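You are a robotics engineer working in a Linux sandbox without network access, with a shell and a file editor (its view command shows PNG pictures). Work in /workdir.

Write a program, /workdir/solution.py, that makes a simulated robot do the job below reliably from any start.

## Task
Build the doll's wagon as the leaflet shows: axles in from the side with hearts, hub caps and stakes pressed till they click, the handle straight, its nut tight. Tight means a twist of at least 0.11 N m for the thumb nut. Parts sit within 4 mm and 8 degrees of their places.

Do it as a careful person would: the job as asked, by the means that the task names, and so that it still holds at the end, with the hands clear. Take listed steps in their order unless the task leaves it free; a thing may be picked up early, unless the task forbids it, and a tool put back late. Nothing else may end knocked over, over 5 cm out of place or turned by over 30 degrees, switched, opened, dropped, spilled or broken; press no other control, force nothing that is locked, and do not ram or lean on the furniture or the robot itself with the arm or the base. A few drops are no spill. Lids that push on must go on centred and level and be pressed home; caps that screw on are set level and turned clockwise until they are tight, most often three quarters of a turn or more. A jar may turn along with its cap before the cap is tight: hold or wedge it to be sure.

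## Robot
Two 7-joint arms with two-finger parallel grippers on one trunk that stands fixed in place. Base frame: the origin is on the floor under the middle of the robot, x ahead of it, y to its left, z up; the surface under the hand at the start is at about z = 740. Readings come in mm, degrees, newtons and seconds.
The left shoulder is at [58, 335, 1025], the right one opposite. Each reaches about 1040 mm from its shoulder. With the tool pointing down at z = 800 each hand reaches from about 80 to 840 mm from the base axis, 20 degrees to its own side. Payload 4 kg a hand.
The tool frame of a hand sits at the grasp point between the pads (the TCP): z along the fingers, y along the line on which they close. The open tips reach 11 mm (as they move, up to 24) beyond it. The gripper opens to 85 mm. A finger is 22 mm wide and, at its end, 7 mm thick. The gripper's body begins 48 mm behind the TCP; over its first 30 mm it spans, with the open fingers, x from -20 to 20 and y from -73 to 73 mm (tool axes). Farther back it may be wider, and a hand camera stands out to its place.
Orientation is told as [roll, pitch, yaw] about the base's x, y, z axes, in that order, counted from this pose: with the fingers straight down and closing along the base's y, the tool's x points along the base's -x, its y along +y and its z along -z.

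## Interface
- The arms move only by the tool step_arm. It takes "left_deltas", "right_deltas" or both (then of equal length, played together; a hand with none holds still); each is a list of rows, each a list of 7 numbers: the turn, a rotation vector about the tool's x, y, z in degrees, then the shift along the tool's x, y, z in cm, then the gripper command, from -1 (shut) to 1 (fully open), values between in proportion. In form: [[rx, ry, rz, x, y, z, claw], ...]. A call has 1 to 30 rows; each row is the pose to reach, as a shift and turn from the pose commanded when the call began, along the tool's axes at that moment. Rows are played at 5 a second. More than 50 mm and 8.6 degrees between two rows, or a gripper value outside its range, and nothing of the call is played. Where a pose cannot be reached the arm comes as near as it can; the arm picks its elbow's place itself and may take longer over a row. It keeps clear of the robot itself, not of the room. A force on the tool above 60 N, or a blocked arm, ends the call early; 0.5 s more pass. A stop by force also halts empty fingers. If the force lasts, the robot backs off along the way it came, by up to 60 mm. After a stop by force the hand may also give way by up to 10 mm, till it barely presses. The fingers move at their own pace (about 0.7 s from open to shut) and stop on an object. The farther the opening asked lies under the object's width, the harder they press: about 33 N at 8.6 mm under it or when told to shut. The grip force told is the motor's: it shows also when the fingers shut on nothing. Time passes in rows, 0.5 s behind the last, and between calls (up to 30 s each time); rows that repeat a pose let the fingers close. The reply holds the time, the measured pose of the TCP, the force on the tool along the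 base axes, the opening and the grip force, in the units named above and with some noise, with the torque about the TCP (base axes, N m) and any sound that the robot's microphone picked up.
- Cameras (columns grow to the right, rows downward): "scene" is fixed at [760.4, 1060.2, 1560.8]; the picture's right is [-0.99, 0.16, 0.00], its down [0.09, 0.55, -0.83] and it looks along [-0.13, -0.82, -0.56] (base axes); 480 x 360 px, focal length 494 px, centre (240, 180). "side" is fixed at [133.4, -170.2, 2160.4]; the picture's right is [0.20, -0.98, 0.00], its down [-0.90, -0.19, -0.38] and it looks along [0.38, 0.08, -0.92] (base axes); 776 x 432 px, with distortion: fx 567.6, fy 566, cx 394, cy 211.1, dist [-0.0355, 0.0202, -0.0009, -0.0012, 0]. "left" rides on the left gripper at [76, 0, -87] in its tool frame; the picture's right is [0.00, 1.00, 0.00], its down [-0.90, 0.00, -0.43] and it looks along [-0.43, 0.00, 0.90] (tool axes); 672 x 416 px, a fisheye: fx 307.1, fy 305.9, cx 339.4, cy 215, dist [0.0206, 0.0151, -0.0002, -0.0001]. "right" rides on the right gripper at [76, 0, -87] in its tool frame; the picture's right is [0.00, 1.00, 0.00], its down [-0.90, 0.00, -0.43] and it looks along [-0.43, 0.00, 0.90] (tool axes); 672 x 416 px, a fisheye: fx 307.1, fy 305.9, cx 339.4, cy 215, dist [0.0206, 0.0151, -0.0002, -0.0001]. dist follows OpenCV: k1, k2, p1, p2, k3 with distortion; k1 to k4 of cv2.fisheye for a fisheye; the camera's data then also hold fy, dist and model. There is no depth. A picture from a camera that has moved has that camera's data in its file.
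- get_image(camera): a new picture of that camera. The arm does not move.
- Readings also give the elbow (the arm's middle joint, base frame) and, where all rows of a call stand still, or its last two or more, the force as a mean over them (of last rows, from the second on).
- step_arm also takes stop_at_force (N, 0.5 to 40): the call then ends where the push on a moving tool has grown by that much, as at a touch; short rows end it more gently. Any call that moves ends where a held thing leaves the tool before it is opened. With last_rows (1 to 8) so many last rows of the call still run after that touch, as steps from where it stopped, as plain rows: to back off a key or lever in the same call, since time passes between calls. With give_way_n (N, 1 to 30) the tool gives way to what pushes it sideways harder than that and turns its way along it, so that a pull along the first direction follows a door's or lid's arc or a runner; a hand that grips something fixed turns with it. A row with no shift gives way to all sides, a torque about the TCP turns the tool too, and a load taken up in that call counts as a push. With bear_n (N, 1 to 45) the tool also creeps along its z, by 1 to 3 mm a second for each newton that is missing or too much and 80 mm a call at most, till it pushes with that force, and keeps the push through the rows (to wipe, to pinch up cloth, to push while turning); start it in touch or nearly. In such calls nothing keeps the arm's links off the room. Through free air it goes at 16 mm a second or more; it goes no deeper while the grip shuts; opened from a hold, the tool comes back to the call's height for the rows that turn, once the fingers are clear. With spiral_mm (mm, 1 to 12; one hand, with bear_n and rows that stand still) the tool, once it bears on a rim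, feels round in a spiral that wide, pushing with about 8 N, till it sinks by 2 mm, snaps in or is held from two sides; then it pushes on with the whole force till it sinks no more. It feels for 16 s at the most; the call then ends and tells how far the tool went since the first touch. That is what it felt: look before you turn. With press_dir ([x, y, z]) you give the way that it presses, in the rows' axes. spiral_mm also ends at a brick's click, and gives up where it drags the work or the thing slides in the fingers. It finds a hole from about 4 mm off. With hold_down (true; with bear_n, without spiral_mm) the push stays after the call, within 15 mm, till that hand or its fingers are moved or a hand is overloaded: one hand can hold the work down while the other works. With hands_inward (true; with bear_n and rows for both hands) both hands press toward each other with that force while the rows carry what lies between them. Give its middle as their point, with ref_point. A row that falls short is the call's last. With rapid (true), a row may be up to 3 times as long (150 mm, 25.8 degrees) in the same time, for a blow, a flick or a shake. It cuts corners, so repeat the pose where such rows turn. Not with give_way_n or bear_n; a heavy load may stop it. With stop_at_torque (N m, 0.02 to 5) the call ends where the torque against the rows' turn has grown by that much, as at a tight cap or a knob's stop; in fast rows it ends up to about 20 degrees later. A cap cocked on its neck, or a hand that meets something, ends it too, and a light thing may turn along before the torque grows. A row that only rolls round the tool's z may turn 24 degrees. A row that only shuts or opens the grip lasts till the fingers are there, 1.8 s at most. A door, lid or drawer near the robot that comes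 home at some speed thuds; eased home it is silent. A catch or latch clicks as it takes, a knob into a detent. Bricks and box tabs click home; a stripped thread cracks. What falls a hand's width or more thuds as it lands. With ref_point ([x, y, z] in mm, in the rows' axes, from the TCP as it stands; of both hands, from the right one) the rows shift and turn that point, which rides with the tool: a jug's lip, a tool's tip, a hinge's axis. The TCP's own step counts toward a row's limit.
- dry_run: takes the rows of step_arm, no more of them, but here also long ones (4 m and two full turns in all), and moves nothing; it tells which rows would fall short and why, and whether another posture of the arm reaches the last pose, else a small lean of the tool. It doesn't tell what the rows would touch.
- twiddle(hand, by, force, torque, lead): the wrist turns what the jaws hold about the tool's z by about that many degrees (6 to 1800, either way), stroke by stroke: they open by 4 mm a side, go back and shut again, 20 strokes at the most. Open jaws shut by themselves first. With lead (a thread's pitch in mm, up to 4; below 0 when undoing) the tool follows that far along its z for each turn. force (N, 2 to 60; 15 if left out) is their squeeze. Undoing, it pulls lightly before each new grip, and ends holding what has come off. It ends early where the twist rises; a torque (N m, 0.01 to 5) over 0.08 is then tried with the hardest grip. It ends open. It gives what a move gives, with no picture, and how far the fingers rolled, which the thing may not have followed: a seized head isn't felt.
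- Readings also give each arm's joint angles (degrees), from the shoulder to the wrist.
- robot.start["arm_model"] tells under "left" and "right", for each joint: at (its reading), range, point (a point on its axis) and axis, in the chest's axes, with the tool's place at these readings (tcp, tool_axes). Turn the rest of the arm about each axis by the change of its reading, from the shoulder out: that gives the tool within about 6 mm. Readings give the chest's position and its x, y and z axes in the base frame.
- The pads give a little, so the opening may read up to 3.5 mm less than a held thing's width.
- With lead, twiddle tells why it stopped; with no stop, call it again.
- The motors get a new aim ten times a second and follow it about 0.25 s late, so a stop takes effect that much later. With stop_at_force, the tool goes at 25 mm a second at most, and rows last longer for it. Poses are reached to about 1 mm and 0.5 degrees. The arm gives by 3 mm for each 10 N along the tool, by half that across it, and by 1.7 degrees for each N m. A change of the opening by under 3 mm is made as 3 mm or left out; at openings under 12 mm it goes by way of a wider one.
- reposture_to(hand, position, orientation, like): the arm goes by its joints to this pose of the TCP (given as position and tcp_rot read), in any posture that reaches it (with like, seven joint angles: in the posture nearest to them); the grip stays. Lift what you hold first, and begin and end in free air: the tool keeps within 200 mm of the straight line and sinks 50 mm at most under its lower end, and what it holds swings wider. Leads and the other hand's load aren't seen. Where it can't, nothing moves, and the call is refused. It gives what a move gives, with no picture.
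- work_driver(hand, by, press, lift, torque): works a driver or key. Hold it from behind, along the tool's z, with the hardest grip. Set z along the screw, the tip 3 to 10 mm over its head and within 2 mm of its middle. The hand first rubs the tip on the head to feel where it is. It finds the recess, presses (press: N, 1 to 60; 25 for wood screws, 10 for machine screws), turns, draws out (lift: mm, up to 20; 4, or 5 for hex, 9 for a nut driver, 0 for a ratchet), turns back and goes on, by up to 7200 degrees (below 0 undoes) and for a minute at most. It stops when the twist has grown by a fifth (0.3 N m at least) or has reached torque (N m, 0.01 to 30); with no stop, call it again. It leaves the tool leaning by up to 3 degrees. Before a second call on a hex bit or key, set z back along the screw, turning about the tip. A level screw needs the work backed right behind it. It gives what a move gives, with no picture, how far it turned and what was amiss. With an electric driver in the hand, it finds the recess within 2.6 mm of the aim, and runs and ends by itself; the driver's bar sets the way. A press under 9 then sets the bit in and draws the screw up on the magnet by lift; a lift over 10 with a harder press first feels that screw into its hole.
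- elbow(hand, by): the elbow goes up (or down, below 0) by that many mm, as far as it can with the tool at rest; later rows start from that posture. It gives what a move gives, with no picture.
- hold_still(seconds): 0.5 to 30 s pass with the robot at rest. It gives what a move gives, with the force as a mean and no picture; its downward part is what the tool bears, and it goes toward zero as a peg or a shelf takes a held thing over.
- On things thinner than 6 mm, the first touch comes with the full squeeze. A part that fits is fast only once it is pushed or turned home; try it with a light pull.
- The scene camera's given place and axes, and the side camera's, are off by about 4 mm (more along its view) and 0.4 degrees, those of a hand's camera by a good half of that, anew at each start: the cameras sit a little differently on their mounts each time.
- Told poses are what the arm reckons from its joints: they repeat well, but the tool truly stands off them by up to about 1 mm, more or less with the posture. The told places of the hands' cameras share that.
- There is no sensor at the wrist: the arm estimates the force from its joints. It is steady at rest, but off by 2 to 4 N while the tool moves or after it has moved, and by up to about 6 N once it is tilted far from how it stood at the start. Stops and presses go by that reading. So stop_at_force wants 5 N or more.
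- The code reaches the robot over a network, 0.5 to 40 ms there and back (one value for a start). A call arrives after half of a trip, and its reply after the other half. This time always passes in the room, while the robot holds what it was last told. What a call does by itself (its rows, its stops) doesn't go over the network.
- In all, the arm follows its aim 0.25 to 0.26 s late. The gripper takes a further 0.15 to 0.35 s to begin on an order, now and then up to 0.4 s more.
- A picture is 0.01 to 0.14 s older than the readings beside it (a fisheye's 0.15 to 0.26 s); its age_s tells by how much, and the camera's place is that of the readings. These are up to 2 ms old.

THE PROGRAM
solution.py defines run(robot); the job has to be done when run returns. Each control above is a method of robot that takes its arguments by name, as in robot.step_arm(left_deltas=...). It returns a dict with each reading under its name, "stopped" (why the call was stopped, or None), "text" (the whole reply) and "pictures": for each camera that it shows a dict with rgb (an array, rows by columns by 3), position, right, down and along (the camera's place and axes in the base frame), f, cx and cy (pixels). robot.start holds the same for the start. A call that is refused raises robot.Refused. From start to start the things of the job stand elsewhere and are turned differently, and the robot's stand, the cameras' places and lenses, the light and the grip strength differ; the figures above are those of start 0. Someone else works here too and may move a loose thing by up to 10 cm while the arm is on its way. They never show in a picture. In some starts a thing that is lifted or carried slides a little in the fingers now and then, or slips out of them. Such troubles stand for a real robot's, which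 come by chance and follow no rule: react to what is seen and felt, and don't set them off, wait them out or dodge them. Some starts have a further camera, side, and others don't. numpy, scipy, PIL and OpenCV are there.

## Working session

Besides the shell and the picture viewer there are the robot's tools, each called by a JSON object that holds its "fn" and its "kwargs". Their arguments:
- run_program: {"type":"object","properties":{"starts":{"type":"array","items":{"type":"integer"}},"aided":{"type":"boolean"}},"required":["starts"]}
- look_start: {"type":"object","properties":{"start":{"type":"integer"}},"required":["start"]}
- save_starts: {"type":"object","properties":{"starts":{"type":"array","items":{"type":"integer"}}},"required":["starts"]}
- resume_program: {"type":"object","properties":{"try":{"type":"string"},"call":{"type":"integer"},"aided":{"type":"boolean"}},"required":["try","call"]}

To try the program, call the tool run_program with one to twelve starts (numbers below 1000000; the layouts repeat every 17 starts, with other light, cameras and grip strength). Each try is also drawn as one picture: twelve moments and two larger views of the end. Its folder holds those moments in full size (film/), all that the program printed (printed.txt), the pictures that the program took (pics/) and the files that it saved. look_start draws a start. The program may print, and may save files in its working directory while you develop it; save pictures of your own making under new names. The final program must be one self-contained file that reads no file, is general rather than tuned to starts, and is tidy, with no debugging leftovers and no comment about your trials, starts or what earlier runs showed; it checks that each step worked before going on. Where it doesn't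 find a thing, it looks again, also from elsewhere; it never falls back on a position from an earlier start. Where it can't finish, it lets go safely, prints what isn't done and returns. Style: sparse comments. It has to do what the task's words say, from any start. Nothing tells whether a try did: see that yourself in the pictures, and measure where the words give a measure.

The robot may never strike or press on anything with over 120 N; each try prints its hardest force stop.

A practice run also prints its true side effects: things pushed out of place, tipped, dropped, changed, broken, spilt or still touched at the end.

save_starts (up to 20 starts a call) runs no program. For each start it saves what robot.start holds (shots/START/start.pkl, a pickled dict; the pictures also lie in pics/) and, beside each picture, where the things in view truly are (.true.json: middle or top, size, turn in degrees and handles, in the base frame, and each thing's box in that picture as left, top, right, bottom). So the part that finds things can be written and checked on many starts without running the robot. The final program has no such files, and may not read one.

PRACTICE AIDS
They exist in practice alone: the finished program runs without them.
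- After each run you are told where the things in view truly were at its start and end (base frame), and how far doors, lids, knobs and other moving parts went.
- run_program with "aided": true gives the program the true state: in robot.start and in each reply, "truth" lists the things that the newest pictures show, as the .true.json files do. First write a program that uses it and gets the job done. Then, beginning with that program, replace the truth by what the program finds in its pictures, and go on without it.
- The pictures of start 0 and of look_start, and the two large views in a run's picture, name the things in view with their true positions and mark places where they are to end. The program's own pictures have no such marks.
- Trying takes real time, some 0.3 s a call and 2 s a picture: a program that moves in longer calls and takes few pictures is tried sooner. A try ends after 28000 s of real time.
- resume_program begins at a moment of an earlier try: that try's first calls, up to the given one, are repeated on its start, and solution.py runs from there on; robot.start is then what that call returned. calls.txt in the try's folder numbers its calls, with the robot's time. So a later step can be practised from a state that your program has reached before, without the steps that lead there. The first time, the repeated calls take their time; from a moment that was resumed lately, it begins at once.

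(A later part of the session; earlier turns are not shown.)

```bash
cd /workdir; ls; wc -l src/*.py dev/*.py; cat src/a_geom.py
```

```text
__pycache__
build.sh
dev
lg
mk
pics
runs
shots
solution.py
src
src_proto
start0
v
view.py
   154 src/a_geom.py
   341 src/b_vision.py
   124 src/c_arm.py
   243 src/d_rig.py
   166 src/e_find.py
   304 src/f_handle.py
   575 src/g_build.py
    14 src/z_run.py
    75 dev/ba.py
    33 dev/base0.py
     2 dev/feat.py
    26 dev/fing.py
    21 dev/m2.py
     9 dev/m3.py
    23 dev/maps.py
    23 dev/meas.py
   111 dev/mock.py
    56 dev/off.py
     2 dev/sub.py
    10 dev/t1.py
    26 dev/t2.py
    14 dev/t3.py
    29 dev/t4.py
    18 dev/t5.py
     6 dev/t6.py
     5 dev/t7.py
    16 dev/t8.py
    17 dev/t9.py
   159 dev/wrap.py
     5 dev/x1.py
    48 dev/x2.py
    43 dev/x3.py
    28 dev/x4.py
    12 dev/x5.py
   199 dev/xlib.py
     2 dev/y1.py
    20 dev/y2.py
  2959 total
"""Builds the doll's wagon with two arms and their hand cameras. Lengths in mm, angles in degrees."""
import itertools

import cv2
import numpy as np
from scipy.spatial import ConvexHull
from scipy.spatial.transform import Rotation

TABLE = 740.0
X, Y, Z = np.eye(3)
inv, norm = np.linalg.inv, np.linalg.norm


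class Trouble(Exception):
    """A step did not work."""


# ---------------------------------------------------------------- poses

def shift(x=0.0, y=0.0, z=0.0):
    T = np.eye(4)
    T[:3, 3] = x, y, z
    return T


def turn(vector):
    T = np.eye(4)
    T[:3, :3] = cv2.Rodrigues(np.radians(np.asarray(vector, float)))[0]
    return T


def turn_of(T):
    return Rotation.from_matrix(T[:3, :3]).as_rotvec(degrees=True)


def unit(v):
    return v / (norm(v, axis=-1, keepdims=True) + 1e-12)


def frame(origin, z, x):
    """The pose with this z axis and with its x axis as near to x as can be."""
    T = shift(*origin)
    T[:3, 2] = unit(np.asarray(z, float))
    T[:3, 1] = unit(np.cross(T[:3, 2], x))
    T[:3, 0] = np.cross(T[:3, 1], T[:3, 2])
    return T


def put(T, points):
    return np.asarray(points, float) @ T[:3, :3].T + T[:3, 3]


def about(point, T):
    return shift(*point) @ T @ shift(*-np.asarray(point, float))


def level(x, y, yaw, z=TABLE):
    return shift(x, y, z) @ turn(Z * yaw)


def heading(v):
    return np.degrees(np.arctan2(v[1], v[0]))


def angle(a, b):
    return np.degrees(np.arccos(np.clip(unit(a) @ unit(b), -1, 1)))


def wrap(degrees):
    return (degrees + 180) % 360 - 180


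def between(A, B, s):
    D = inv(A) @ B
    return A @ shift(*D[:3, 3] * s) @ turn(turn_of(D) * s)


# ---------------------------------------------------------------- shapes

class Solid:
    """A convex piece. Paint (a hole, a disc) is only seen, never touched."""

    def __init__(self, points, colour=None, paint=False):
        points = np.asarray(points, float)
        hull = ConvexHull(points)
        self.colour, self.paint = colour, paint
        self.corners = points[hull.vertices]
        self.planes = hull.equations[np.unique(hull.equations.round(3), axis=0, return_index=True)[1]]
        self.centre = (points.min(0) + points.max(0)) / 2
        self.radius = norm(points - self.centre, axis=1).max()
        step = max(5.0, self.radius / 9)
        edges = {tuple(sorted(e)) for t in hull.simplices for e in itertools.combinations(t, 2)}
        skin = np.vstack([np.linspace(points[i], points[j], int(norm(points[i] - points[j]) / step) + 2)
                          for i, j in sorted(edges)])
        skin = skin[np.argsort(-norm(skin - self.centre, axis=1), kind="stable")]
        self.skin = skin[np.unique(np.round((skin - self.centre) / step), axis=0, return_index=True)[1]]

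    def distance(self, points):
        return (points @ self.planes[:, :3].T + self.planes[:, 3]).max(-1)


def box(xs, ys, zs, colour=None, bevel=0.0):
    corners = np.array(list(itertools.product(xs, ys, zs)), float)
    inward = np.sign(corners.mean(0) - corners) * bevel
    return Solid(np.vstack([corners + inward * (1 - e) for e in np.eye(3)]), colour)


def lathe(profile, colour=None, at=np.eye(4), sides=24, **more):
    """A solid round the z axis of `at`, from (z, radius) pairs."""
    a = np.arange(sides) * 2 * np.pi / sides
    return Solid(put(at, [(r * c, r * s, z) for z, r in profile for c, s in zip(np.cos(a), np.sin(a))]),
                 colour, **more)


def spot(point, normal, radius, colour="hole", proud=0.2):
    at = frame(point, normal, np.roll(normal, 1))
    return lathe([(proud - 0.05, radius), (proud, radius)], colour, at, paint=True)


def rail(length, colour):
    return [box((-length / 2, length / 2), (-11, 11), (0, 10), colour, 0.8)] + [
        spot((s * (length / 2 - 13), 0, z), n, 5.5) for s in (-1, 1) for z, n in ((10, Z), (0, -Z))]


AXLES = (62, -62)                       # the body's frame: deck top, x to the tongue, z up when on its wheels
AXLE_DEPTH, HALF_WIDTH, STUD = -44, 55, (142, 0, -30)
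CORNERS = [(-87, 42), (-87, -42), (87, 42), (87, -42)]
SHAFT = 151

# Axles, caps and stakes have their origin at the leading end and go in along their z.
SHAPES = {
    "body": [box((-100, 100), (-55, 55), (-10, 0), "red", 0.8), box((73, 172), (-12, 12), (-40, -30), "wood", 0.6),
             lathe([(0, 4), (23, 4)], "steel", shift(*STUD), 12)]
            + [box((x - 11, x + 11), (-55, 55), (-56, -10), "wood", 0.6) for x in AXLES]
            + [spot((x, s * 55, AXLE_DEPTH), s * Y, 3.5) for x in AXLES for s in (-1, 1)]
            + [spot((x, y, 0), Z, 3.7) for x, y in CORNERS],
    "wheel": [lathe([(-7, 26.5), (-5.5, 28), (5.5, 28), (7, 26.5)], "black", sides=32)]
             + [spot(s * 7 * Z, s * Z, 19.75, "yellow") for s in (-1, 1)]
             + [spot(s * 7 * Z, s * Z, 5, proud=0.4) for s in (-1, 1)],
    "axle": [lathe([(-SHAFT, 3), (-2, 3), (0, 1.5)], "pale", sides=16),
             lathe([(-SHAFT - 12, 8), (-SHAFT - 11, 9), (-SHAFT, 9)], "white")],
    "cap": [lathe([(-13, 7.3), (-11, 8.8), (0, 8.8)], "blue"), spot((0, 0, 0), Z, 3.7)],
    "stake": [lathe([(-9, 3.5), (-2, 3.5), (0, 1.8)], "wood", sides=16), lathe([(-21, 8.5), (-9, 8.5)], "wood"),
              lathe([(-48, 3), (-46, 4.9), (-21, 4.9)], "wood", sides=16)],
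    "long rail": rail(200, "white"),
    "short rail": rail(110, "blue"),
    "handle": [box((-11, 90), (-11, 11), (0, 9), "red", 0.8), box((87, 101), (-24, 24), (0, 9), "red", 1.2),
               spot((0, 0, 9), Z, 4.4), spot((0, 0, 0), -Z, 4.4)],
    "nut": [lathe([(0, 10.5), (1.5, 11.9), (12.5, 11.9), (14, 10.5)], "brass"), spot((0, 0, 14), Z, 4)],
    "rack": [box((-49, 49), (-74, 74), (0, 16), "brown")],
    "cradle": [box((-60, 60), (-40, 40), (0, 6), "brown")]
              + [box((x - 4.5, x + 4.5), (-40, 40), (6, 23), "brown") for x in (-45, 45)],
    "block": [box((-20, 20), (-80, 80), (0, 20), "brown")] + [spot((0, y, 20), Z, 3.7) for y in (-60, -20, 20, 60)],
}
```

```bash
cd /workdir; cat src/b_vision.py
```

```text
class Thing:
    """A part or fixture. Its pose T counts from what it is on: the room, a hand or another thing."""

    def __init__(self, kind, T, on=None, solids=None):
        self.kind, self.T, self.on = kind, T, on
        self.solids = solids or SHAPES[kind]
        corners = np.vstack([s.corners for s in self.solids])
        self.centre = (corners.min(0) + corners.max(0)) / 2
        self.lost = self.propped = False

    def base(self, view=None):
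        return np.eye(4) if self.on is None else self.on.pose(view)

    def pose(self, view=None):
        return self.base(view) @ self.T

    def middle(self):
        return put(self.pose(), self.centre)

    def move_to(self, on):
        T = self.pose()
        self.on = on
        self.T = inv(self.base()) @ T

    def rides(self, other):
        return self is other or self.on is other or isinstance(self.on, Thing) and self.on.rides(other)

    def pieces(self, view=None):
        T = self.pose(view)
        return [(s, T) for s in self.solids]


def first_hit(origin, rays, pieces):
    """For each ray the index of the nearest piece it meets (-1 for none) and the distance."""
    who, depth = np.full(len(rays), -1), np.full(len(rays), np.inf)
    for i, (solid, T) in enumerate(pieces):
        start = (origin - T[:3, 3]) @ T[:3, :3]
        local = rays @ T[:3, :3]
        to = solid.centre - start
        near = np.flatnonzero(to @ to - (local @ to) ** 2 < solid.radius ** 2)
        if len(near):
            slope = local[near] @ solid.planes[:, :3].T + 1e-12
            t = -(solid.planes[:, :3] @ start + solid.planes[:, 3]) / slope
            enter, leave = np.where(slope < 0, t, -np.inf).max(1), np.where(slope > 0, t, np.inf).min(1)
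            hit = (enter < leave) & (enter > 0) & (enter < depth[near])
            who[near[hit]], depth[near[hit]] = i, enter[hit]
    return who, depth


def separation(pieces, others, enough=40.0):
    """The smallest gap between two sets of pieces, up to `enough`; negative where they overlap."""
    pieces, others = ([p for p in group if not p[0].paint] for group in (pieces, others))
    if not pieces or not others:
        return enough
    centres = np.array([put(T, s.centre) for s, T in pieces])
    radii = np.array([s.radius for s, _ in pieces])
    for b, B in others:
        back = inv(B)
        bound = b.distance(put(back, centres)) - radii
        for i in np.argsort(bound):
            if bound[i] >= enough:
                break
            a, A = pieces[i]
            enough = min(enough, b.distance(put(back @ A, a.skin)).min())
            if b.radius < 200:
                enough = min(enough, a.distance(put(inv(A) @ B, b.skin)).min())
    return enough


# ---------------------------------------------------------------- seeing

def ramp(x, low, high):
    return np.clip((x - low) / (high - low), 0, 1)


def sample(image, uv):
    uv = uv.astype(np.float32)
    return cv2.remap(image, uv[..., 0], uv[..., 1], cv2.INTER_LINEAR, borderMode=cv2.BORDER_REPLICATE)


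class View:
    """A hand camera's picture, balanced so that the table is a neutral 1."""

    def __init__(self, hand, picture, hands):
        self.hand = hand
        self.tools = {h: h.T for h in hands}
        self.arms = [piece for h in hands for piece in h.pieces()]
        self.focal = np.array([picture["f"], picture["fy"]])
        self.centre = np.array([picture["cx"], picture["cy"]])
        self.bend = np.r_[np.asarray(picture["dist"])[3::-1], 1]
        rgb = np.asarray(picture["rgb"], np.float32)
        self.size = np.array(rgb.shape[1::-1])
        few = cv2.blur(rgb, (5, 5))[::4, ::4].reshape(-1, 3) + 1
        few = few[few.sum(1) > np.percentile(few.sum(1), 50)]
        tint = few / few.mean(1, keepdims=True)
        if hand.tint is None:
            hand.tint = np.median(tint, 0)
        plain = norm(tint - hand.tint, axis=1) < 0.1
        white = np.median(few[plain], 0) if plain.sum() > 300 else hand.tint * np.median(few.mean(1))
        self.rgb = (rgb / white).astype(np.float32)
        self.maps, self.wobble = {}, np.eye(4)

    def pose(self):
        return self.tools[self.hand] @ self.hand.mount @ self.wobble

    def lens(self, points):
        r = norm(points[..., :2], axis=-1, keepdims=True) + 1e-9
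        t = np.arctan2(r, points[..., 2:])
        return points[..., :2] / r * t * np.polyval(self.bend, np.minimum(t * t, 2)) * self.focal + self.centre

    def project(self, points):
        return self.lens(put(inv(self.pose()), points))

    def rays(self, uv):
        xy = (uv - self.centre) / self.focal
        t = r = norm(xy, axis=-1, keepdims=True) + 1e-9
        for _ in range(6):
            t = r / np.polyval(self.bend, t * t)
        return np.concatenate([xy / r * np.sin(t), np.cos(t)], -1) @ self.pose()[:3, :3].T

    def holds(self, uv, margin=4):
        inside = ((uv > margin) & (uv < self.size - 1 - margin)).all(-1)
        return inside & (norm(uv - self.centre, axis=-1) < 0.48 * self.size[0])

    def likeness(self, colour):
        if colour not in self.maps:
            soft = cv2.GaussianBlur(self.rgb, (0, 0), 0.7) + 0.04
            r, g, b = np.log(soft).transpose(2, 0, 1)
            value = soft.max(2)
            red = ramp(r - g - 0.5 * (g - b), 0.45, 0.95)
            warm = (g - b - 0.3 * np.maximum(r - g, 0)) * (1 - red)
            if colour == "hole":
                image = -np.log(value) / 0.7
            elif colour == "dot":
                image = ramp(value / cv2.morphologyEx(value, cv2.MORPH_CLOSE, np.ones((25, 25))), 0.8, 0.35)
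            elif colour == "white":
                around = cv2.medianBlur(np.clip(value * 150, 0, 255).astype(np.uint8), 81) / np.float32(150)
                image = ramp(soft.min(2) / (around + 0.01), 0.85, 1.12)
            else:
                image = {"red": red, "blue": ramp(b - r, 0.25, 0.8), "wood": ramp(warm, 0.08, 0.28),
                         "pale": ramp(warm, 0.05, 0.2) * ramp(warm, 0.55, 0.35) * ramp(value, 0.4, 0.8),
                         "brown": ramp(warm, 0.25, 0.45) * ramp(r - g, 0.12, 0.25),
                         "brass": ramp(warm, 0.35, 0.75), "yellow": ramp(2 * g - b - r, 0.35, 0.8),
                         "black": ramp(value, 0.55, 0.3) * ramp(warm, 0.35, 0.15) * (1 - red),
                         }.get(colour, 0 * red)
            self.maps[colour] = image.astype(np.float32)
        return self.maps[colour]

    def covered(self, pieces):
        """The mask of the pixels that these pieces fill."""
        mask = np.zeros(self.size[::-1], np.uint8)
        for solid, T in (p for p in pieces if p[0].colour):
            points = put(inv(self.pose()) @ T, solid.skin)
            uv = self.lens(points[unit(points)[:, 2] > 0.2])
            if len(uv) > 2:
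                cv2.fillConvexPoly(mask, cv2.convexHull(uv.astype(np.int32)), 1)
        return cv2.dilate(mask, np.ones((7, 7)))

    def outline(self, solid, T):
        """Points round the solid's silhouette (its own frame), their pixels and the outward normals."""
        seen = inv(self.pose()) @ T
        corners = put(seen, solid.corners)
        flat = corners @ frame((0, 0, 0), put(seen, solid.centre), X + 0.01 * Y)[:3, :3]
        flat = flat[:, :2] / np.maximum(flat[:, 2:], 1)
        ring = cv2.convexHull(flat.astype(np.float32) * 1000, returnPoints=False)[:, 0]
        ring = np.r_[ring, ring[0]]
        run = np.r_[0, np.cumsum(norm(np.diff(unit(corners[ring]), axis=0), axis=1))] * self.focal[0]
        count = int(np.clip(run[-1] / 3, 12, 160))
        at = (np.arange(count) + 0.5) * run[-1] / count
        points, ahead = (np.stack([np.interp(at + d, run, c) for c in solid.corners[ring].T], 1) for d in (0, 0.2))
        uv = self.lens(put(seen, points))
        along = unit(self.lens(put(seen, ahead)) - uv)
        return points, uv, np.stack([along[:, 1], -along[:, 0]], 1)

    def edges(self, thing, scene, reach):
        """Where the picture has the thing's outline: points, normals, matched offsets, found flags, weights."""
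        T, origin = thing.pose(self), self.pose()[:3, 3]
        own = [s for s in thing.solids if s.colour not in ("white", "steel")]
        pieces = [(s, T) for s in own] + [(s, T) for s in thing.solids if s not in own]
        pieces += [p for p in scene + self.arms if p[0].colour]
        rings = [self.outline(s, T) for s in own]
        index = np.concatenate([np.full(len(r[0]), i) for i, r in enumerate(rings)])
        points, uv, out = (np.vstack(part) for part in zip(*rings))
        probes = self.rays(np.vstack([uv - 0.8 * out, uv + 2.5 * out]))
        who, depth = (a.reshape(2, -1) for a in first_hit(origin, probes, pieces))
        colours = np.array([s.colour for s, _ in pieces] + ["table"])
        inner, outer = colours[index], colours[who[1]]
        paint = np.array([s.paint for s in own])[index]
        clear = (depth[1] > norm(put(T, points) - origin, axis=1) - 3) & (inner != outer)
        clear &= (inner != "black") | (outer != "finger")
        keep = (who[0] == index) & clear & self.holds(uv) & (~paint | (who[1] >= 0) & (who[1] < len(thing.solids)))
        points, uv, out, paint, inner, outer = (a[keep] for a in (points, uv, out, paint, inner, outer))
        if not len(points):
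            return points, out, np.zeros(0), paint, np.zeros(0)

        t = np.arange(-reach - 1.5, reach + 1.6, 0.5)
        line = uv[:, None] + t[:, None] * out[:, None]
        profile = np.zeros(line.shape[:2])
        for colour in set(inner):
            profile[inner == colour] = sample(self.likeness(colour), line[inner == colour])
        for colour in set(outer) & {"red", "yellow", "black"}:
            some = (outer == colour) & (inner != "hole")
            if some.any():
                profile[some] = (profile[some] - sample(self.likeness(colour), line[some])) * 0.6
        step = np.minimum(profile[:, :-6] - profile[:, 6:], 1.5)
        best = (step * (1 - 0.4 * (t[3:-3] / reach) ** 2)).argmax(1)
        offset = t[3:-3][best]
        found = step[np.arange(len(best)), best] > 0.3
        for _ in range(2):
            rgb = sample(self.rgb, uv[:, None] + (offset[:, None] + np.linspace(-2, 2, 9))[..., None] * out[:, None])
            span = rgb[:, :1] - rgb[:, -1:]
            share = np.clip(((rgb - rgb[:, -1:]) * span).sum(2) / ((span * span).sum(2) + 1e-6), 0, 1)
            offset = offset + np.clip((share.sum(1) - 4.5) * 0.5, -0.8, 0.8)
        return points, out, (uv * out).sum(1) + offset, found, 1.0 + 2 * paint


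# How far a fit may move something along and about its x, y and z.
FLAT, STILL = (15, 15, 0, 0, 0, 10), (0.7, 0.7, 0, 0, 0, 0.4)
FREE = (10, 10, 10, 15, 15, 15)
SNUG, SLID = (0.8, 0.5, 0.8, 0.6, 0.8, 0.6), (6, 0.5, 6, 0.6, 10, 0.6)
WOBBLE, MOUNTING = (0.5, 0.5, 0.7, 0.12, 0.12, 0.12), (3, 3, 4, 0.5, 0.5, 0.5)


def fit(gives, views, others, reach=8, tune=False):
    """Moves things, each as far as its give allows, till their outlines match the views. Each picture may be a
    little off and each outline a little fat or thin; with `tune` the camera's mount moves too.
    Returns for each thing the outline points that matched and those in view."""
    things, pairs = list(gives), list(itertools.product(range(len(gives)), range(len(views))))
    sigma = np.r_[np.ravel([*gives.values(), *[WOBBLE] * len(views), np.multiply(MOUNTING, tune)]), [0.4] * len(pairs)]
    stiffness, total, fat = (sigma + 1e-6) ** -2, np.zeros(len(sigma)), len(sigma) - len(pairs)
    for width in (reach, max(reach / 2, 3), 3, 2):
        marks = [views[j].edges(things[i], [p for o in others if o is not things[i] for p in o.pieces(views[j])], width)
                 for i, j in pairs]
        for tolerance in (0.7 * width, 0.45 * width, 0.3 * width):
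            H, g, tally = np.diag(stiffness), -total * stiffness, np.zeros((len(things), 2))
            for k, ((i, j), (points, out, target, found, sharp)) in enumerate(zip(pairs, marks)):
                thing, view = things[i], views[j]
                to_camera = inv(view.pose()) @ thing.base(view)
                placed = put(thing.T, points)
                seen = put(to_camera, placed)
                now = (view.lens(seen) * out).sum(1)
                slope = np.stack([(view.lens(seen + 0.1 * e) * out).sum(1) - now for e in np.eye(3)], 1) / 0.1
                pull = slope @ to_camera[:3, :3]
                camera = np.hstack([-slope, -np.radians(np.cross(seen, slope))])
                J = np.column_stack([pull, np.radians(np.cross(placed - put(thing.T, thing.centre), pull)),
                                     camera, camera, np.ones(len(now))])
                error = target - now - total[fat + k]
                weight = found * sharp / (1 + (error / tolerance) ** 2) ** 2 / 2
                slots = np.r_[6 * i + np.arange(6), 6 * (len(things) + j) + np.arange(6), fat - 6:fat, fat + k]
                H[np.ix_(slots, slots)] += J.T @ (J * weight[:, None])
                g[slots] += J.T @ (weight * error)
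                tally[i] += sharp @ (found & (abs(error) < 1.3)), sharp.sum()
            step = np.linalg.solve(H, g)
            total += step
            *moves, mount = step[:fat].reshape(-1, 6)
            for thing, d in zip(things, moves):
                thing.T = shift(*d[:3]) @ about(put(thing.T, thing.centre), turn(d[3:])) @ thing.T
            for view, d in zip(views, moves[len(things):]):
                view.wobble = view.wobble @ shift(*d[:3]) @ turn(d[3:])
            if tune:
                views[0].hand.mount = views[0].hand.mount @ shift(*mount[:3]) @ turn(mount[3:])
    for view in views:
        view.wobble = np.eye(4)
    return tally


STANDING, OVER = turn(Y * 90), turn(X * 180)
WHEEL_SLOTS = [shift(x, y, 34) @ STANDING for x in (-28, 28) for y in (-40, 40)]
AXLE_SLOTS = [shift(86.5, y, 21) @ STANDING for y in (-22, 22)]
DECK = 69.7

# The ways each kind lies: its pose over a spot of the table, its colours with their heights, the turns to try.
LIES = {
    "body": [(OVER, {"red": 10, "wood": 50}, range(0, 360, 4)),
             (shift(0, 0, DECK), {"red": DECK, "wood": 40}, range(0, 360, 4))],
    "rack": [(shift(), {"brown": 16, "black": 52}, range(0, 180, 4))],
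    "cradle": [(shift(), {"brown": 12, "pale": 23}, range(0, 360, 3))],
    "block": [(shift(), {"brown": 18, "dot": 20}, range(0, 180, 3))],
    "long rail": [(shift(), {"white": 10, "dot": 10}, np.arange(0, 180, 1.5))],
    "short rail": [(shift(), {"blue": 7}, range(0, 180, 4))],
    "handle": [(shift(-45), {"red": 6}, range(0, 360, 5))],
    "nut": [(shift(), {"brass": 9}, [0]), (shift(-7, 0, 12) @ STANDING, {"brass": 16}, range(0, 180, 20))],
    "cap": [(OVER, {"blue": 8}, [0]), (shift(6.5, 0, 8.8) @ STANDING, {"blue": 11}, range(0, 360, 30)),
            (shift(0, 0, 13), {"blue": 8}, [0])],
    "stake": [(shift(23.8, 0, 10.8) @ turn(Y * 82), {"wood": 9}, range(0, 360, 12))],
    "wheel": [(shift(0, 0, 7), {"yellow": 14, "black": 12}, [0]),
              (shift(0, 0, 34) @ STANDING, {"black": 52}, range(0, 180, 10))],
    "axle": [(shift(81.5, 0, 2.9) @ turn(Y * 92.3), {"pale": 8}, range(0, 360, 2)),
             (shift(81.5, 0, 21) @ STANDING, {"pale": 23}, range(0, 360, 2))],
}
CONTENTS = {"rack": [("wheel", T) for T in WHEEL_SLOTS], "cradle": [("axle", T) for T in AXLE_SLOTS]}
CELL = 2.0


def from_above(views, colour, height, corner, shape, blockers):
    """A map of the colour's likeness at that height over the table, merged from the views."""
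    grid = np.dstack([*(np.indices(shape) * CELL + np.reshape(corner, (2, 1, 1))), np.full(shape, TABLE + height)])
    total, weights = np.zeros(shape), np.full(shape, 1e-4)
    for view in views:
        uv = view.project(grid)
        away = view.pose()[:3, 3] - grid
        far = norm(away, axis=2)
        hidden = view.covered(view.arms + [(s, T) for t in blockers for s, T in t.pieces(view)
                                           if put(T, s.corners)[:, 2].max() > TABLE + height + 3])
        weight = view.holds(uv) * (sample(hidden, uv) == 0) * (away[..., 2] / far) ** 3 * (300 / far) ** 2
        total += weight * sample(view.likeness(colour), uv)
        weights += weight
    return (total / weights).astype(np.float32)


def stencil(pieces, colour, yaw):
    """Positive where the pieces show the colour from above, negative round that."""
    half = int(max(norm(put(T, s.corners)[:, :2], axis=1).max() for s, T in pieces) / CELL) + 7
    mask = np.zeros((2 * half + 1,) * 2, np.uint8)
    for solid, T in sorted(pieces, key=lambda p: put(p[1], p[0].corners)[:, 2].max()):
        xy = put(turn(Z * yaw) @ T, solid.corners)[:, 1::-1] / CELL + half
        shows = solid.colour == {"dot": "hole"}.get(colour, colour)
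        cv2.fillConvexPoly(mask, cv2.convexHull((xy * 16).astype(np.int32)), int(shows), shift=4)
    inner = cv2.erode(mask, np.ones((3, 3))) + 0.3 * mask
    ring = cv2.dilate(mask, cv2.getStructuringElement(cv2.MORPH_ELLIPSE, (9, 9))) - mask
    return (inner / inner.sum() - ring / ring.sum()).astype(np.float32)


def search(pieces, colours, yaws, views, low, high, blockers, floor):
    """The best matches of pieces that lie on a floor between two corners, as (score, level pose)."""
    pad = len(stencil(pieces, next(iter(colours)), 0)) // 2
    corner = np.asarray(low, float) - pad * CELL
    shape = tuple((np.subtract(high, low) / CELL).astype(int) + 2 * pad + 1)
    maps = {c: from_above(views, c, floor + h, corner, shape, blockers) for c, h in colours.items()}
    best, best_yaw = np.zeros(np.subtract(shape, 2 * pad)), np.zeros(np.subtract(shape, 2 * pad))
    for yaw in yaws:
        parts = [np.maximum(cv2.matchTemplate(maps[c], stencil(pieces, c, yaw), cv2.TM_CCORR), 0) for c in colours]
        score = np.prod(parts, 0) ** (1 / len(parts))
        best_yaw[score > best] = yaw
        best = np.maximum(best, score)
    for _ in range(25):
        i, j = np.unravel_index(best.argmax(), best.shape)
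        yield best[i, j], level(low[0] + i * CELL, low[1] + j * CELL, best_yaw[i, j], TABLE + floor)
        cv2.circle(best, (int(j), int(i)), 9, 0, -1)
```

```bash
cd /workdir; cat src/c_arm.py src/d_rig.py
```

```text
# ---------------------------------------------------------------- arms

MOUNT = frame((76, 0, -87), (-0.4298, 0, 0.9029), Y)
PALM = [box((-20, 20), (-38, 38), (-80, -62), "finger"),
        lathe([(-142, 42), (-85, 44), (-72, 30)], "finger", sides=12),
        lathe([(-340, 48), (-142, 46)], "arm", sides=12),
        Solid([(x, y, z) for x, z in ((56, -88), (94, -70), (110, -104), (95, -190), (40, -205), (40, -130))
               for y in (-32, 32)])]
FINGERS = {}


def tip_of(width):
    """How far the finger tips reach beyond the TCP at an opening."""
    return np.sqrt(57.5 ** 2 - (width / 2 - 5.5) ** 2) - 33


def gripper(width):
    width = int(round(np.clip(width, 0, 85)))
    if width not in FINGERS:
        w, t = width / 2, tip_of(width)
        outlines = [(11, [(w, t), (w + 7.5, t), (w + 9, t - 37), (w, t - 37)]),
                    (13.5, [(w + 8, t - 25), (w + 31, t - 47), (w + 31, t - 57), (w + 1, t - 48)]),
                    (19.5, [(w + 2, t - 41), (w + 13, t - 41), (20, -80), (7, -80)]),
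                    (9, [(w + 31, t - 49), (w + 20, t - 54), (30, -88), (62 + width / 12, -64 - width / 3.5)])]
        FINGERS[width] = [Solid([(x, s * y, z) for y, z in yz for x in (-half, half)], "finger")
                          for half, yz in outlines for s in (-1, 1)]
    return FINGERS[width] + PALM


def spin(axis, degrees):
    return turn(axis * degrees)[:3, :3]


class Hand:
    def __init__(self, start, name):
        self.name = name
        self.side = 1 if name == "left" else -1
        self.mount, self.tint, self.claw, self.opening, self.busy = MOUNT, None, 1.0, 85.0, False
        model = start["arm_model"][name]
        chest = frame(start["chest position"], start["chest axes"][2], start["chest axes"][0])
        self.rest, self.limits = np.array(model["at"]), np.array(model["range"])
        self.points, self.axes = put(chest, model["point"]), unit(np.array(model["axis"]) @ chest[:3, :3].T)
        self.tool = chest @ frame(model["tcp"], model["tool_axes"][2], model["tool_axes"][0])
        straight, (self.shoulder, elbow, wrist) = self.forward(np.zeros(7))
        self.straight, self.stem = straight[:3, :3], norm(straight[:3, 3] - wrist)
        self.signs = np.sign([turn_of(self.forward(e)[0] @ inv(straight)).sum() for e in np.eye(7)])
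        self.bones = elbow[2] - self.shoulder[2], wrist[2] - elbow[2]
        self.links = [lathe([(-30, r), (b + 30, r)], "arm", sides=10) for b, r in zip(self.bones, (56, 48))]
        self.read(start)
        self.aim = self.free = self.T
        self.berth = shift(*((330, 500, 1000) if name == "left" else (370, -360, 1000)))
        T = self.berth @ turn(Y * 180)
        self.parked = self.pieces(T, 85, self.joints(T)) + [(lathe([(-210, 125), (20, 125)], "arm", sides=8), T)]

    def read(self, reply):
        get = lambda key: np.array(reply[f"{self.name}_{key}"], float)
        self.T = shift(*get("position"))
        self.T[:3, :3] = Rotation.from_euler("xyz", get("tcp_rot"), degrees=True).as_matrix() * [-1, 1, -1]
        self.q, self.width, self.force = get("joint angles"), float(get("grip_width")), get("ft_force")

    def pose(self, view=None):
        return view.tools[self] if view else self.T

    def forward(self, q):
        """The tool's pose and the places of shoulder, elbow and wrist at these joint angles."""
        T, joints = np.eye(4), []
        for point, axis, by in zip(self.points, self.axes, q - self.rest):
            joints.append(put(T, point))
            T = T @ about(point, turn(axis * by))
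        return T @ self.tool, joints[1::2]

    def joints(self, T, swivel=0.0, passes=2):
        """Joint angles for a pose with the elbow up (swivelled inward by that much); None if out of reach."""
        wrist = aim = T[:3, 3] - self.stem * T[:3, 2]
        a, b = self.bones
        q = None
        for _ in range(passes):
            aim = aim if q is None else aim + wrist - self.forward(q)[1][2]
            line = aim - self.shoulder
            d = norm(line)
            if not 200 < d < a + b - 1:
                return None
            up = spin(line / d, self.side * swivel) @ unit(Z - line * line[2] / d ** 2)
            hinge = np.cross(up, line / d)
            upper = spin(hinge, -np.degrees(np.arccos((a * a + d * d - b * b) / (2 * a * d)))) @ line / d
            A = np.column_stack([np.cross(hinge, upper), hinge, upper])
            bend = angle(upper, line - a * upper)
            first, second = (Rotation.from_matrix(M).as_euler("ZYZ", degrees=True)
                             for M in (A, (A @ spin(Y, bend)).T @ T[:3, :3] @ self.straight.T))
            if abs(first[2]) > 100:
                first = wrap(first * [1, -1, 1] + [180, 0, 180])
            q = np.r_[first, bend, second] * self.signs
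        return q

    def strain(self, q):
        """How awkward a posture is: 0 is easy, 1 and more is not to be used."""
        if q is None:
            return 9.0
        room = np.minimum(q - self.limits[:, 0], self.limits[:, 1] - q)
        return max(*(1 - (room - 4) / 20), (45 - q[5]) / 27, (38 - q[3]) / 20, 0)

    def posture(self, T, passes=2):
        """The easiest of a few postures for a pose, and its strain."""
        best = None, 9.0
        for swivel in (0, -20, 15):
            q = self.joints(T, swivel, passes)
            cost = self.strain(q) + abs(swivel) / 60
            if cost < best[1]:
                best = q, cost
            if q is None or best[1] < 0.3:
                break
        return best

    def pieces(self, T=None, width=None, q=None):
        """The gripper and, where the joint angles are known, the arm."""
        if T is None:
            T, q = self.T, self.q
        pieces = [(s, T) for s in gripper(self.width if width is None else width)]
        if q is not None:
            joints = self.forward(q)[1]
            pieces += [(s, frame(a, b - a, X + 0.1 * Y)) for s, a, b in zip(self.links, joints, joints[1:])]
        return pieces


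def pointing(yaw, tilt=0.0):
    """The tool pointing down, turned by yaw and tilted with its camera side up."""
    return turn(Z * yaw) @ turn(Y * (180 + tilt))


def eased(count):
    """Shares of a way for its rows: evenly spaced but for a gentle start and end."""
    pace = np.minimum(np.minimum(np.arange(count + 3) + 1, np.arange(count + 3)[::-1] + 1) / 2.5, 1)
    return np.cumsum(pace) / pace.sum()


def rows_for(A, B, step=38.0):
    return int(max(norm(B[:3, 3] - A[:3, 3]) / step, norm(turn_of(inv(A) @ B)) / min(7.0, step / 2))) + 1


TOP = Thing("table", shift(), solids=[box((180, 1100), (-1000, 1500), (TABLE - 40, TABLE))])
TRUNK = Thing("trunk", shift(), solids=[box((-200, 150), (-480, 480), (0, 830)), box((-200, 90), (-90, 90), (0, 1700))])


def furniture(block):
    """The walls, the leaflets and the chair kit, which stand round the four-hole block."""
    leaflets = [Solid([(x, y, z) for x, z in ((42, 0), (183, 265), (245, 0)) for y in ys], "paper")
                for ys in ((-180, 252), (588, 1020))]
    return Thing("room", shift(*block.T[:3, 3]), solids=leaflets + [
        box((-900, 400), (-900, -535), (-700, 1500)), box((250, 600), (-900, 1500), (-700, 1500)),
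        box((-220, -120), (476, 666), (0, 160), "rods"), box((-230, 42), (600, 1100), (0, 30))])


class Rig:
    """The two arms in the room: moving without touching, and looking."""

    def __init__(self, robot):
        self.robot = robot
        self.hands = self.left, self.right = [Hand(robot.start, name) for name in ("left", "right")]
        self.things, self.fixed, self.clicks = [], [TRUNK], 0

    def call(self, control, **arguments):
        try:
            reply = getattr(self.robot, control)(**arguments)
        except self.robot.Refused as refusal:
            raise Trouble(f"a move was refused: {refusal}") from None
        if control != "get_image":
            for hand in self.hands:
                hand.read(reply)
            self.clicks += str(reply.get("heard")).count("snap")
        return reply

    def other(self, hand):
        return self.right if hand is self.left else self.left

    def load(self, hand):
        return [t for t in self.things if t.rides(hand)]

    def scene(self):
        return [t for t in self.things if not t.lost] + self.fixed[1:]

    def lose(self, hand):
        for thing in self.load(hand):
            if thing.on is hand or thing.on.kind == "axle":
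                thing.move_to(None)
                thing.lost = True

    def clutter(self, *skip):
        return [p for t in self.scene() + [TRUNK] if not any(t.rides(s) for s in skip) for p in t.pieces()]

    def obstacles(self, hand, skip=()):
        """What the hand has to miss; an idle other hand counts as parked."""
        other = self.other(hand)
        return self.clutter(hand, *skip) + (other.pieces() if other.busy else other.parked)

    def cost(self, hand, T, width, obstacles):
        """How bad it is for the hand to be at T; infinite if it cannot be."""
        q, strain = hand.posture(T, 1)
        if strain >= 1:
            return np.inf
        pieces = hand.pieces(T, width, q)
        gap = separation(pieces, obstacles, 10)
        return np.inf if gap < 1 or separation(pieces, TOP.pieces(), 1) < 0.5 else strain + 3 / gap - 0.3

    def play(self, paths, **options):
        """Moves each hand through its poses; returns why they stopped short, if they did."""
        for first in range(0, len(next(iter(paths.values()))), 28):
            parts = {hand: [hand.aim] + poses[first:first + 28] for hand, poses in paths.items()}
            rows = {f"{hand.name}_deltas": [[*map(float, turn_of(D)), *map(float, D[:3, 3] / 10), hand.claw]
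                                            for D in inv(hand.aim) @ part[1:]] for hand, part in parts.items()}
            reply = self.call("step_arm", **rows, **options)
            touched = "force on the tool changed" in (reply["stopped"] or "")
            for hand, part in parts.items():
                if touched:
                    fine = [between(A, B, s) for A, B in zip(part, part[1:]) for s in np.linspace(0, 1, 12)]
                    hand.aim = min(fine, key=lambda T: norm(T[:3, 3] - hand.T[:3, 3]))
                elif reply["stopped"] or f"{hand.name} hand out of reach" in reply["text"]:
                    hand.aim = hand.T
                else:
                    hand.aim = part[-1]
            for hand in self.hands:
                gone = f"({hand.name} hand): the held thing left" in (reply["stopped"] or "")
                if self.load(hand) and hand.claw == -1 and (gone or hand.width < 1.5):
                    self.lose(hand)
                    raise Trouble(f"something slipped from the {hand.name} hand")
            if reply["stopped"]:
                return reply["stopped"]
        return None

    def lines(self, goals, step, **options):
        shares = eased(max(rows_for(hand.aim, T, step) for hand, T in goals.items()))
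        return self.play({hand: [between(hand.aim, T, s) for s in shares] for hand, T in goals.items()}, **options)

    def line(self, hand, T, step=25.0, **options):
        return self.lines({hand: T}, step, **options)

    def settle(self, hand, T):
        if self.line(hand, T, 20):
            raise Trouble("the arm was stopped")

    def grip(self, hand, width):
        hand.claw = float(np.clip(width / 42.5 - 1, -1, 1))
        self.play({hand: [hand.aim] * 3})

    def leg(self, hand, A, qa, B, qb, steady):
        """Poses and postures from A to B: by the joints, or `steady`, turning only about the vertical."""
        if steady:
            rough = (qb - qa) @ (hand.signs * [1, 0, 0, 0, 0, 0, -1])
            yaw = rough + wrap(heading(B[:3, 1]) - heading(A[:3, 1]) - rough)
            unturned = about(B[:3, 3], turn(-Z * yaw)) @ B
            count = rows_for(A, unturned, 30) + int(abs(yaw) / 6.5)
            poses = [between(A, unturned, s) for s in eased(count)]
            poses = [about(T[:3, 3], turn(Z * yaw * s)) @ T for T, s in zip(poses, eased(count))]
            postures = [hand.joints(T) for T in poses]
            if any(hand.strain(q) > 1.1 for q in postures) or abs(np.diff([qa, *postures], axis=0))[:, 6].max() > 90:
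                return None
            return poses, postures
        rough = [hand.forward(qa + (qb - qa) * s)[0] for s in np.linspace(0, 1, 9)]
        count = int(max(rows_for(a, b, 38 / 10) for a, b in zip(rough, rough[1:])) * 0.8) + 1
        count = max(count, int(max(norm(turn_of(inv(a) @ b)) for a, b in zip(rough, rough[1:])) * 8 / 7) + 1)
        postures = [qa + (qb - qa) * s for s in eased(count)]
        return [hand.forward(q)[0] for q in postures[:-1]] + [B], postures

    def raised(self, hand, T, height):
        """A pose over T, drawn in toward the shoulder as far as need be, and its posture."""
        inward = unit((hand.shoulder - T[:3, 3]) * [1, 1, 0])
        for pull in (0, 50, 100, 160, -60):
            above = shift(*inward * pull + Z * height) @ T
            q, strain = hand.posture(above)
            if strain < 1:
                return above, q
        return None

    def way(self, hand, T, steady, obstacles):
        """The legs of the first clear way to T, or None."""
        start, goal = (hand.T, hand.q), (T, hand.posture(T)[0])
        load = [(s, inv(hand.T) @ P) for t in self.load(hand) for s, P in t.pieces()]
        width = max(hand.width, 42.5 * (hand.claw + 1))

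        def gap(P, q):
            return separation(hand.pieces(P, width, q) + [(s, P @ G) for s, G in load], obstacles, 20)

        ends = [(gap(P, q) - 1.5, P[:3, 3]) for P, q in (start, goal)]
        if ends[1][0] < -3:
            return None
        turned = shift(*-T[:3, 3]) @ T if steady else pointing(hand.side * np.clip(160 - goal[1][6], 20, 300))
        routes = [[]] + [[self.raised(hand, P, h) for P, h in ((hand.T, a), (T, b)) if h]
                         for a, b in ((60, 0), (0, 60), (60, 60), (130, 0), (0, 130), (130, 130), (220, 220))]
        routes += [route[:1] + [self.raised(hand, shift(x, y * hand.side, 1010) @ turned, 0)] + route[1:]
                   for x, y in ((470, 140), (470, 400)) for route in ([], routes[3], routes[6])]
        for care, route in itertools.product((1.0, 0.4), routes):
            if any(stop is None for stop in route):
                continue
            stops = [start, *route, goal]
            legs = [self.leg(hand, *a, *b, steady) for a, b in zip(stops, stops[1:])]
            if all(legs) and all(gap(P, q) >= min(18 * care, *(min(g, g * care) + care * norm(P[:3, 3] - p) / 5 for g, p in ends))
                                 for leg in legs for P, q in zip(*leg)):
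                return legs
        return None

    def travel(self, hand, T, steady=False):
        other = self.other(hand)
        q = hand.posture(T)[0]
        if q is None:
            raise Trouble("a place is out of reach")
        obstacles = self.clutter(hand) + TOP.pieces()
        near = not other.busy and separation(hand.pieces(T, 85, q), other.pieces(), 130) < 130
        legs = None if near else self.way(hand, T, steady, obstacles + other.pieces())
        if legs is None and not other.busy:
            self.park(other)
            legs = self.way(hand, T, steady, obstacles + other.pieces())
        if legs is None:
            raise Trouble("no clear way")
        for poses, postures in legs:
            for part in np.array_split(np.arange(len(poses)), (len(poses) + 21) // 22):
                stopped = self.play({hand: [poses[i] for i in part]})
                if stopped:
                    raise Trouble(f"stopped on the way: {stopped}")
                if norm(hand.forward(hand.q)[1][1] - hand.forward(postures[part[-1]])[1][1]) > 60:
                    self.reposture(hand, poses[part[-1]], postures[part[-1]])
                hand.aim = between(hand.aim, hand.T, 1 if norm(hand.aim[:3, 3] - hand.T[:3, 3]) > 1.3 else 0.3)
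                hand.free = hand.aim

    def reposture(self, hand, T, q):
        angles = Rotation.from_matrix(T[:3, :3] * [-1, 1, -1]).as_euler("xyz", degrees=True)
        try:
            self.call("reposture_to", hand=hand.name, position=T[:3, 3].tolist(), orientation=angles.tolist(),
                      like=q.tolist())
            hand.aim = T
        except Trouble:
            pass

    def park(self, hand):
        if norm(hand.T[:3, 3] - hand.berth[:3, 3]) > 20:
            yaw = np.clip(180 - hand.q[6], 40, 320)
            other = self.other(hand)
            busy, other.busy = other.busy, True
            try:
                self.travel(hand, hand.berth @ pointing(hand.side * yaw))
            finally:
                other.busy = busy

    def make_way(self, hand):
        """Parks the other hand if it stands idle near this one."""
        other = self.other(hand)
        if not other.busy and separation(hand.pieces(), other.pieces(), 110) < 110:
            self.park(other)

    def look(self, hand):
        self.call("hold_still", seconds=0.5)
        return View(hand, self.call("get_image", camera=hand.name)["pictures"][hand.name], self.hands)

    def look_at(self, hand, point, distance, stances):
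        """Looks at a point from the first of the (yaw, tilt) stances that the arm can take with ease."""
        obstacles, best = self.obstacles(hand), (np.inf, None)
        for rank, (yaw, tilt) in enumerate(stances):
            T = pointing(yaw, tilt)
            T = shift(*point - put(T @ MOUNT, (0, -0.05 * distance, distance))) @ T
            q, strain = hand.posture(T)
            if strain < 1 and strain + rank / len(stances) / 2 < best[0]:
                if separation(hand.pieces(T, 85, q), obstacles + TOP.pieces(), 30) >= 30:
                    best = strain + rank / len(stances) / 2, T
        if best[1] is None:
            return None
        self.travel(hand, best[1])
        return self.look(hand)
```

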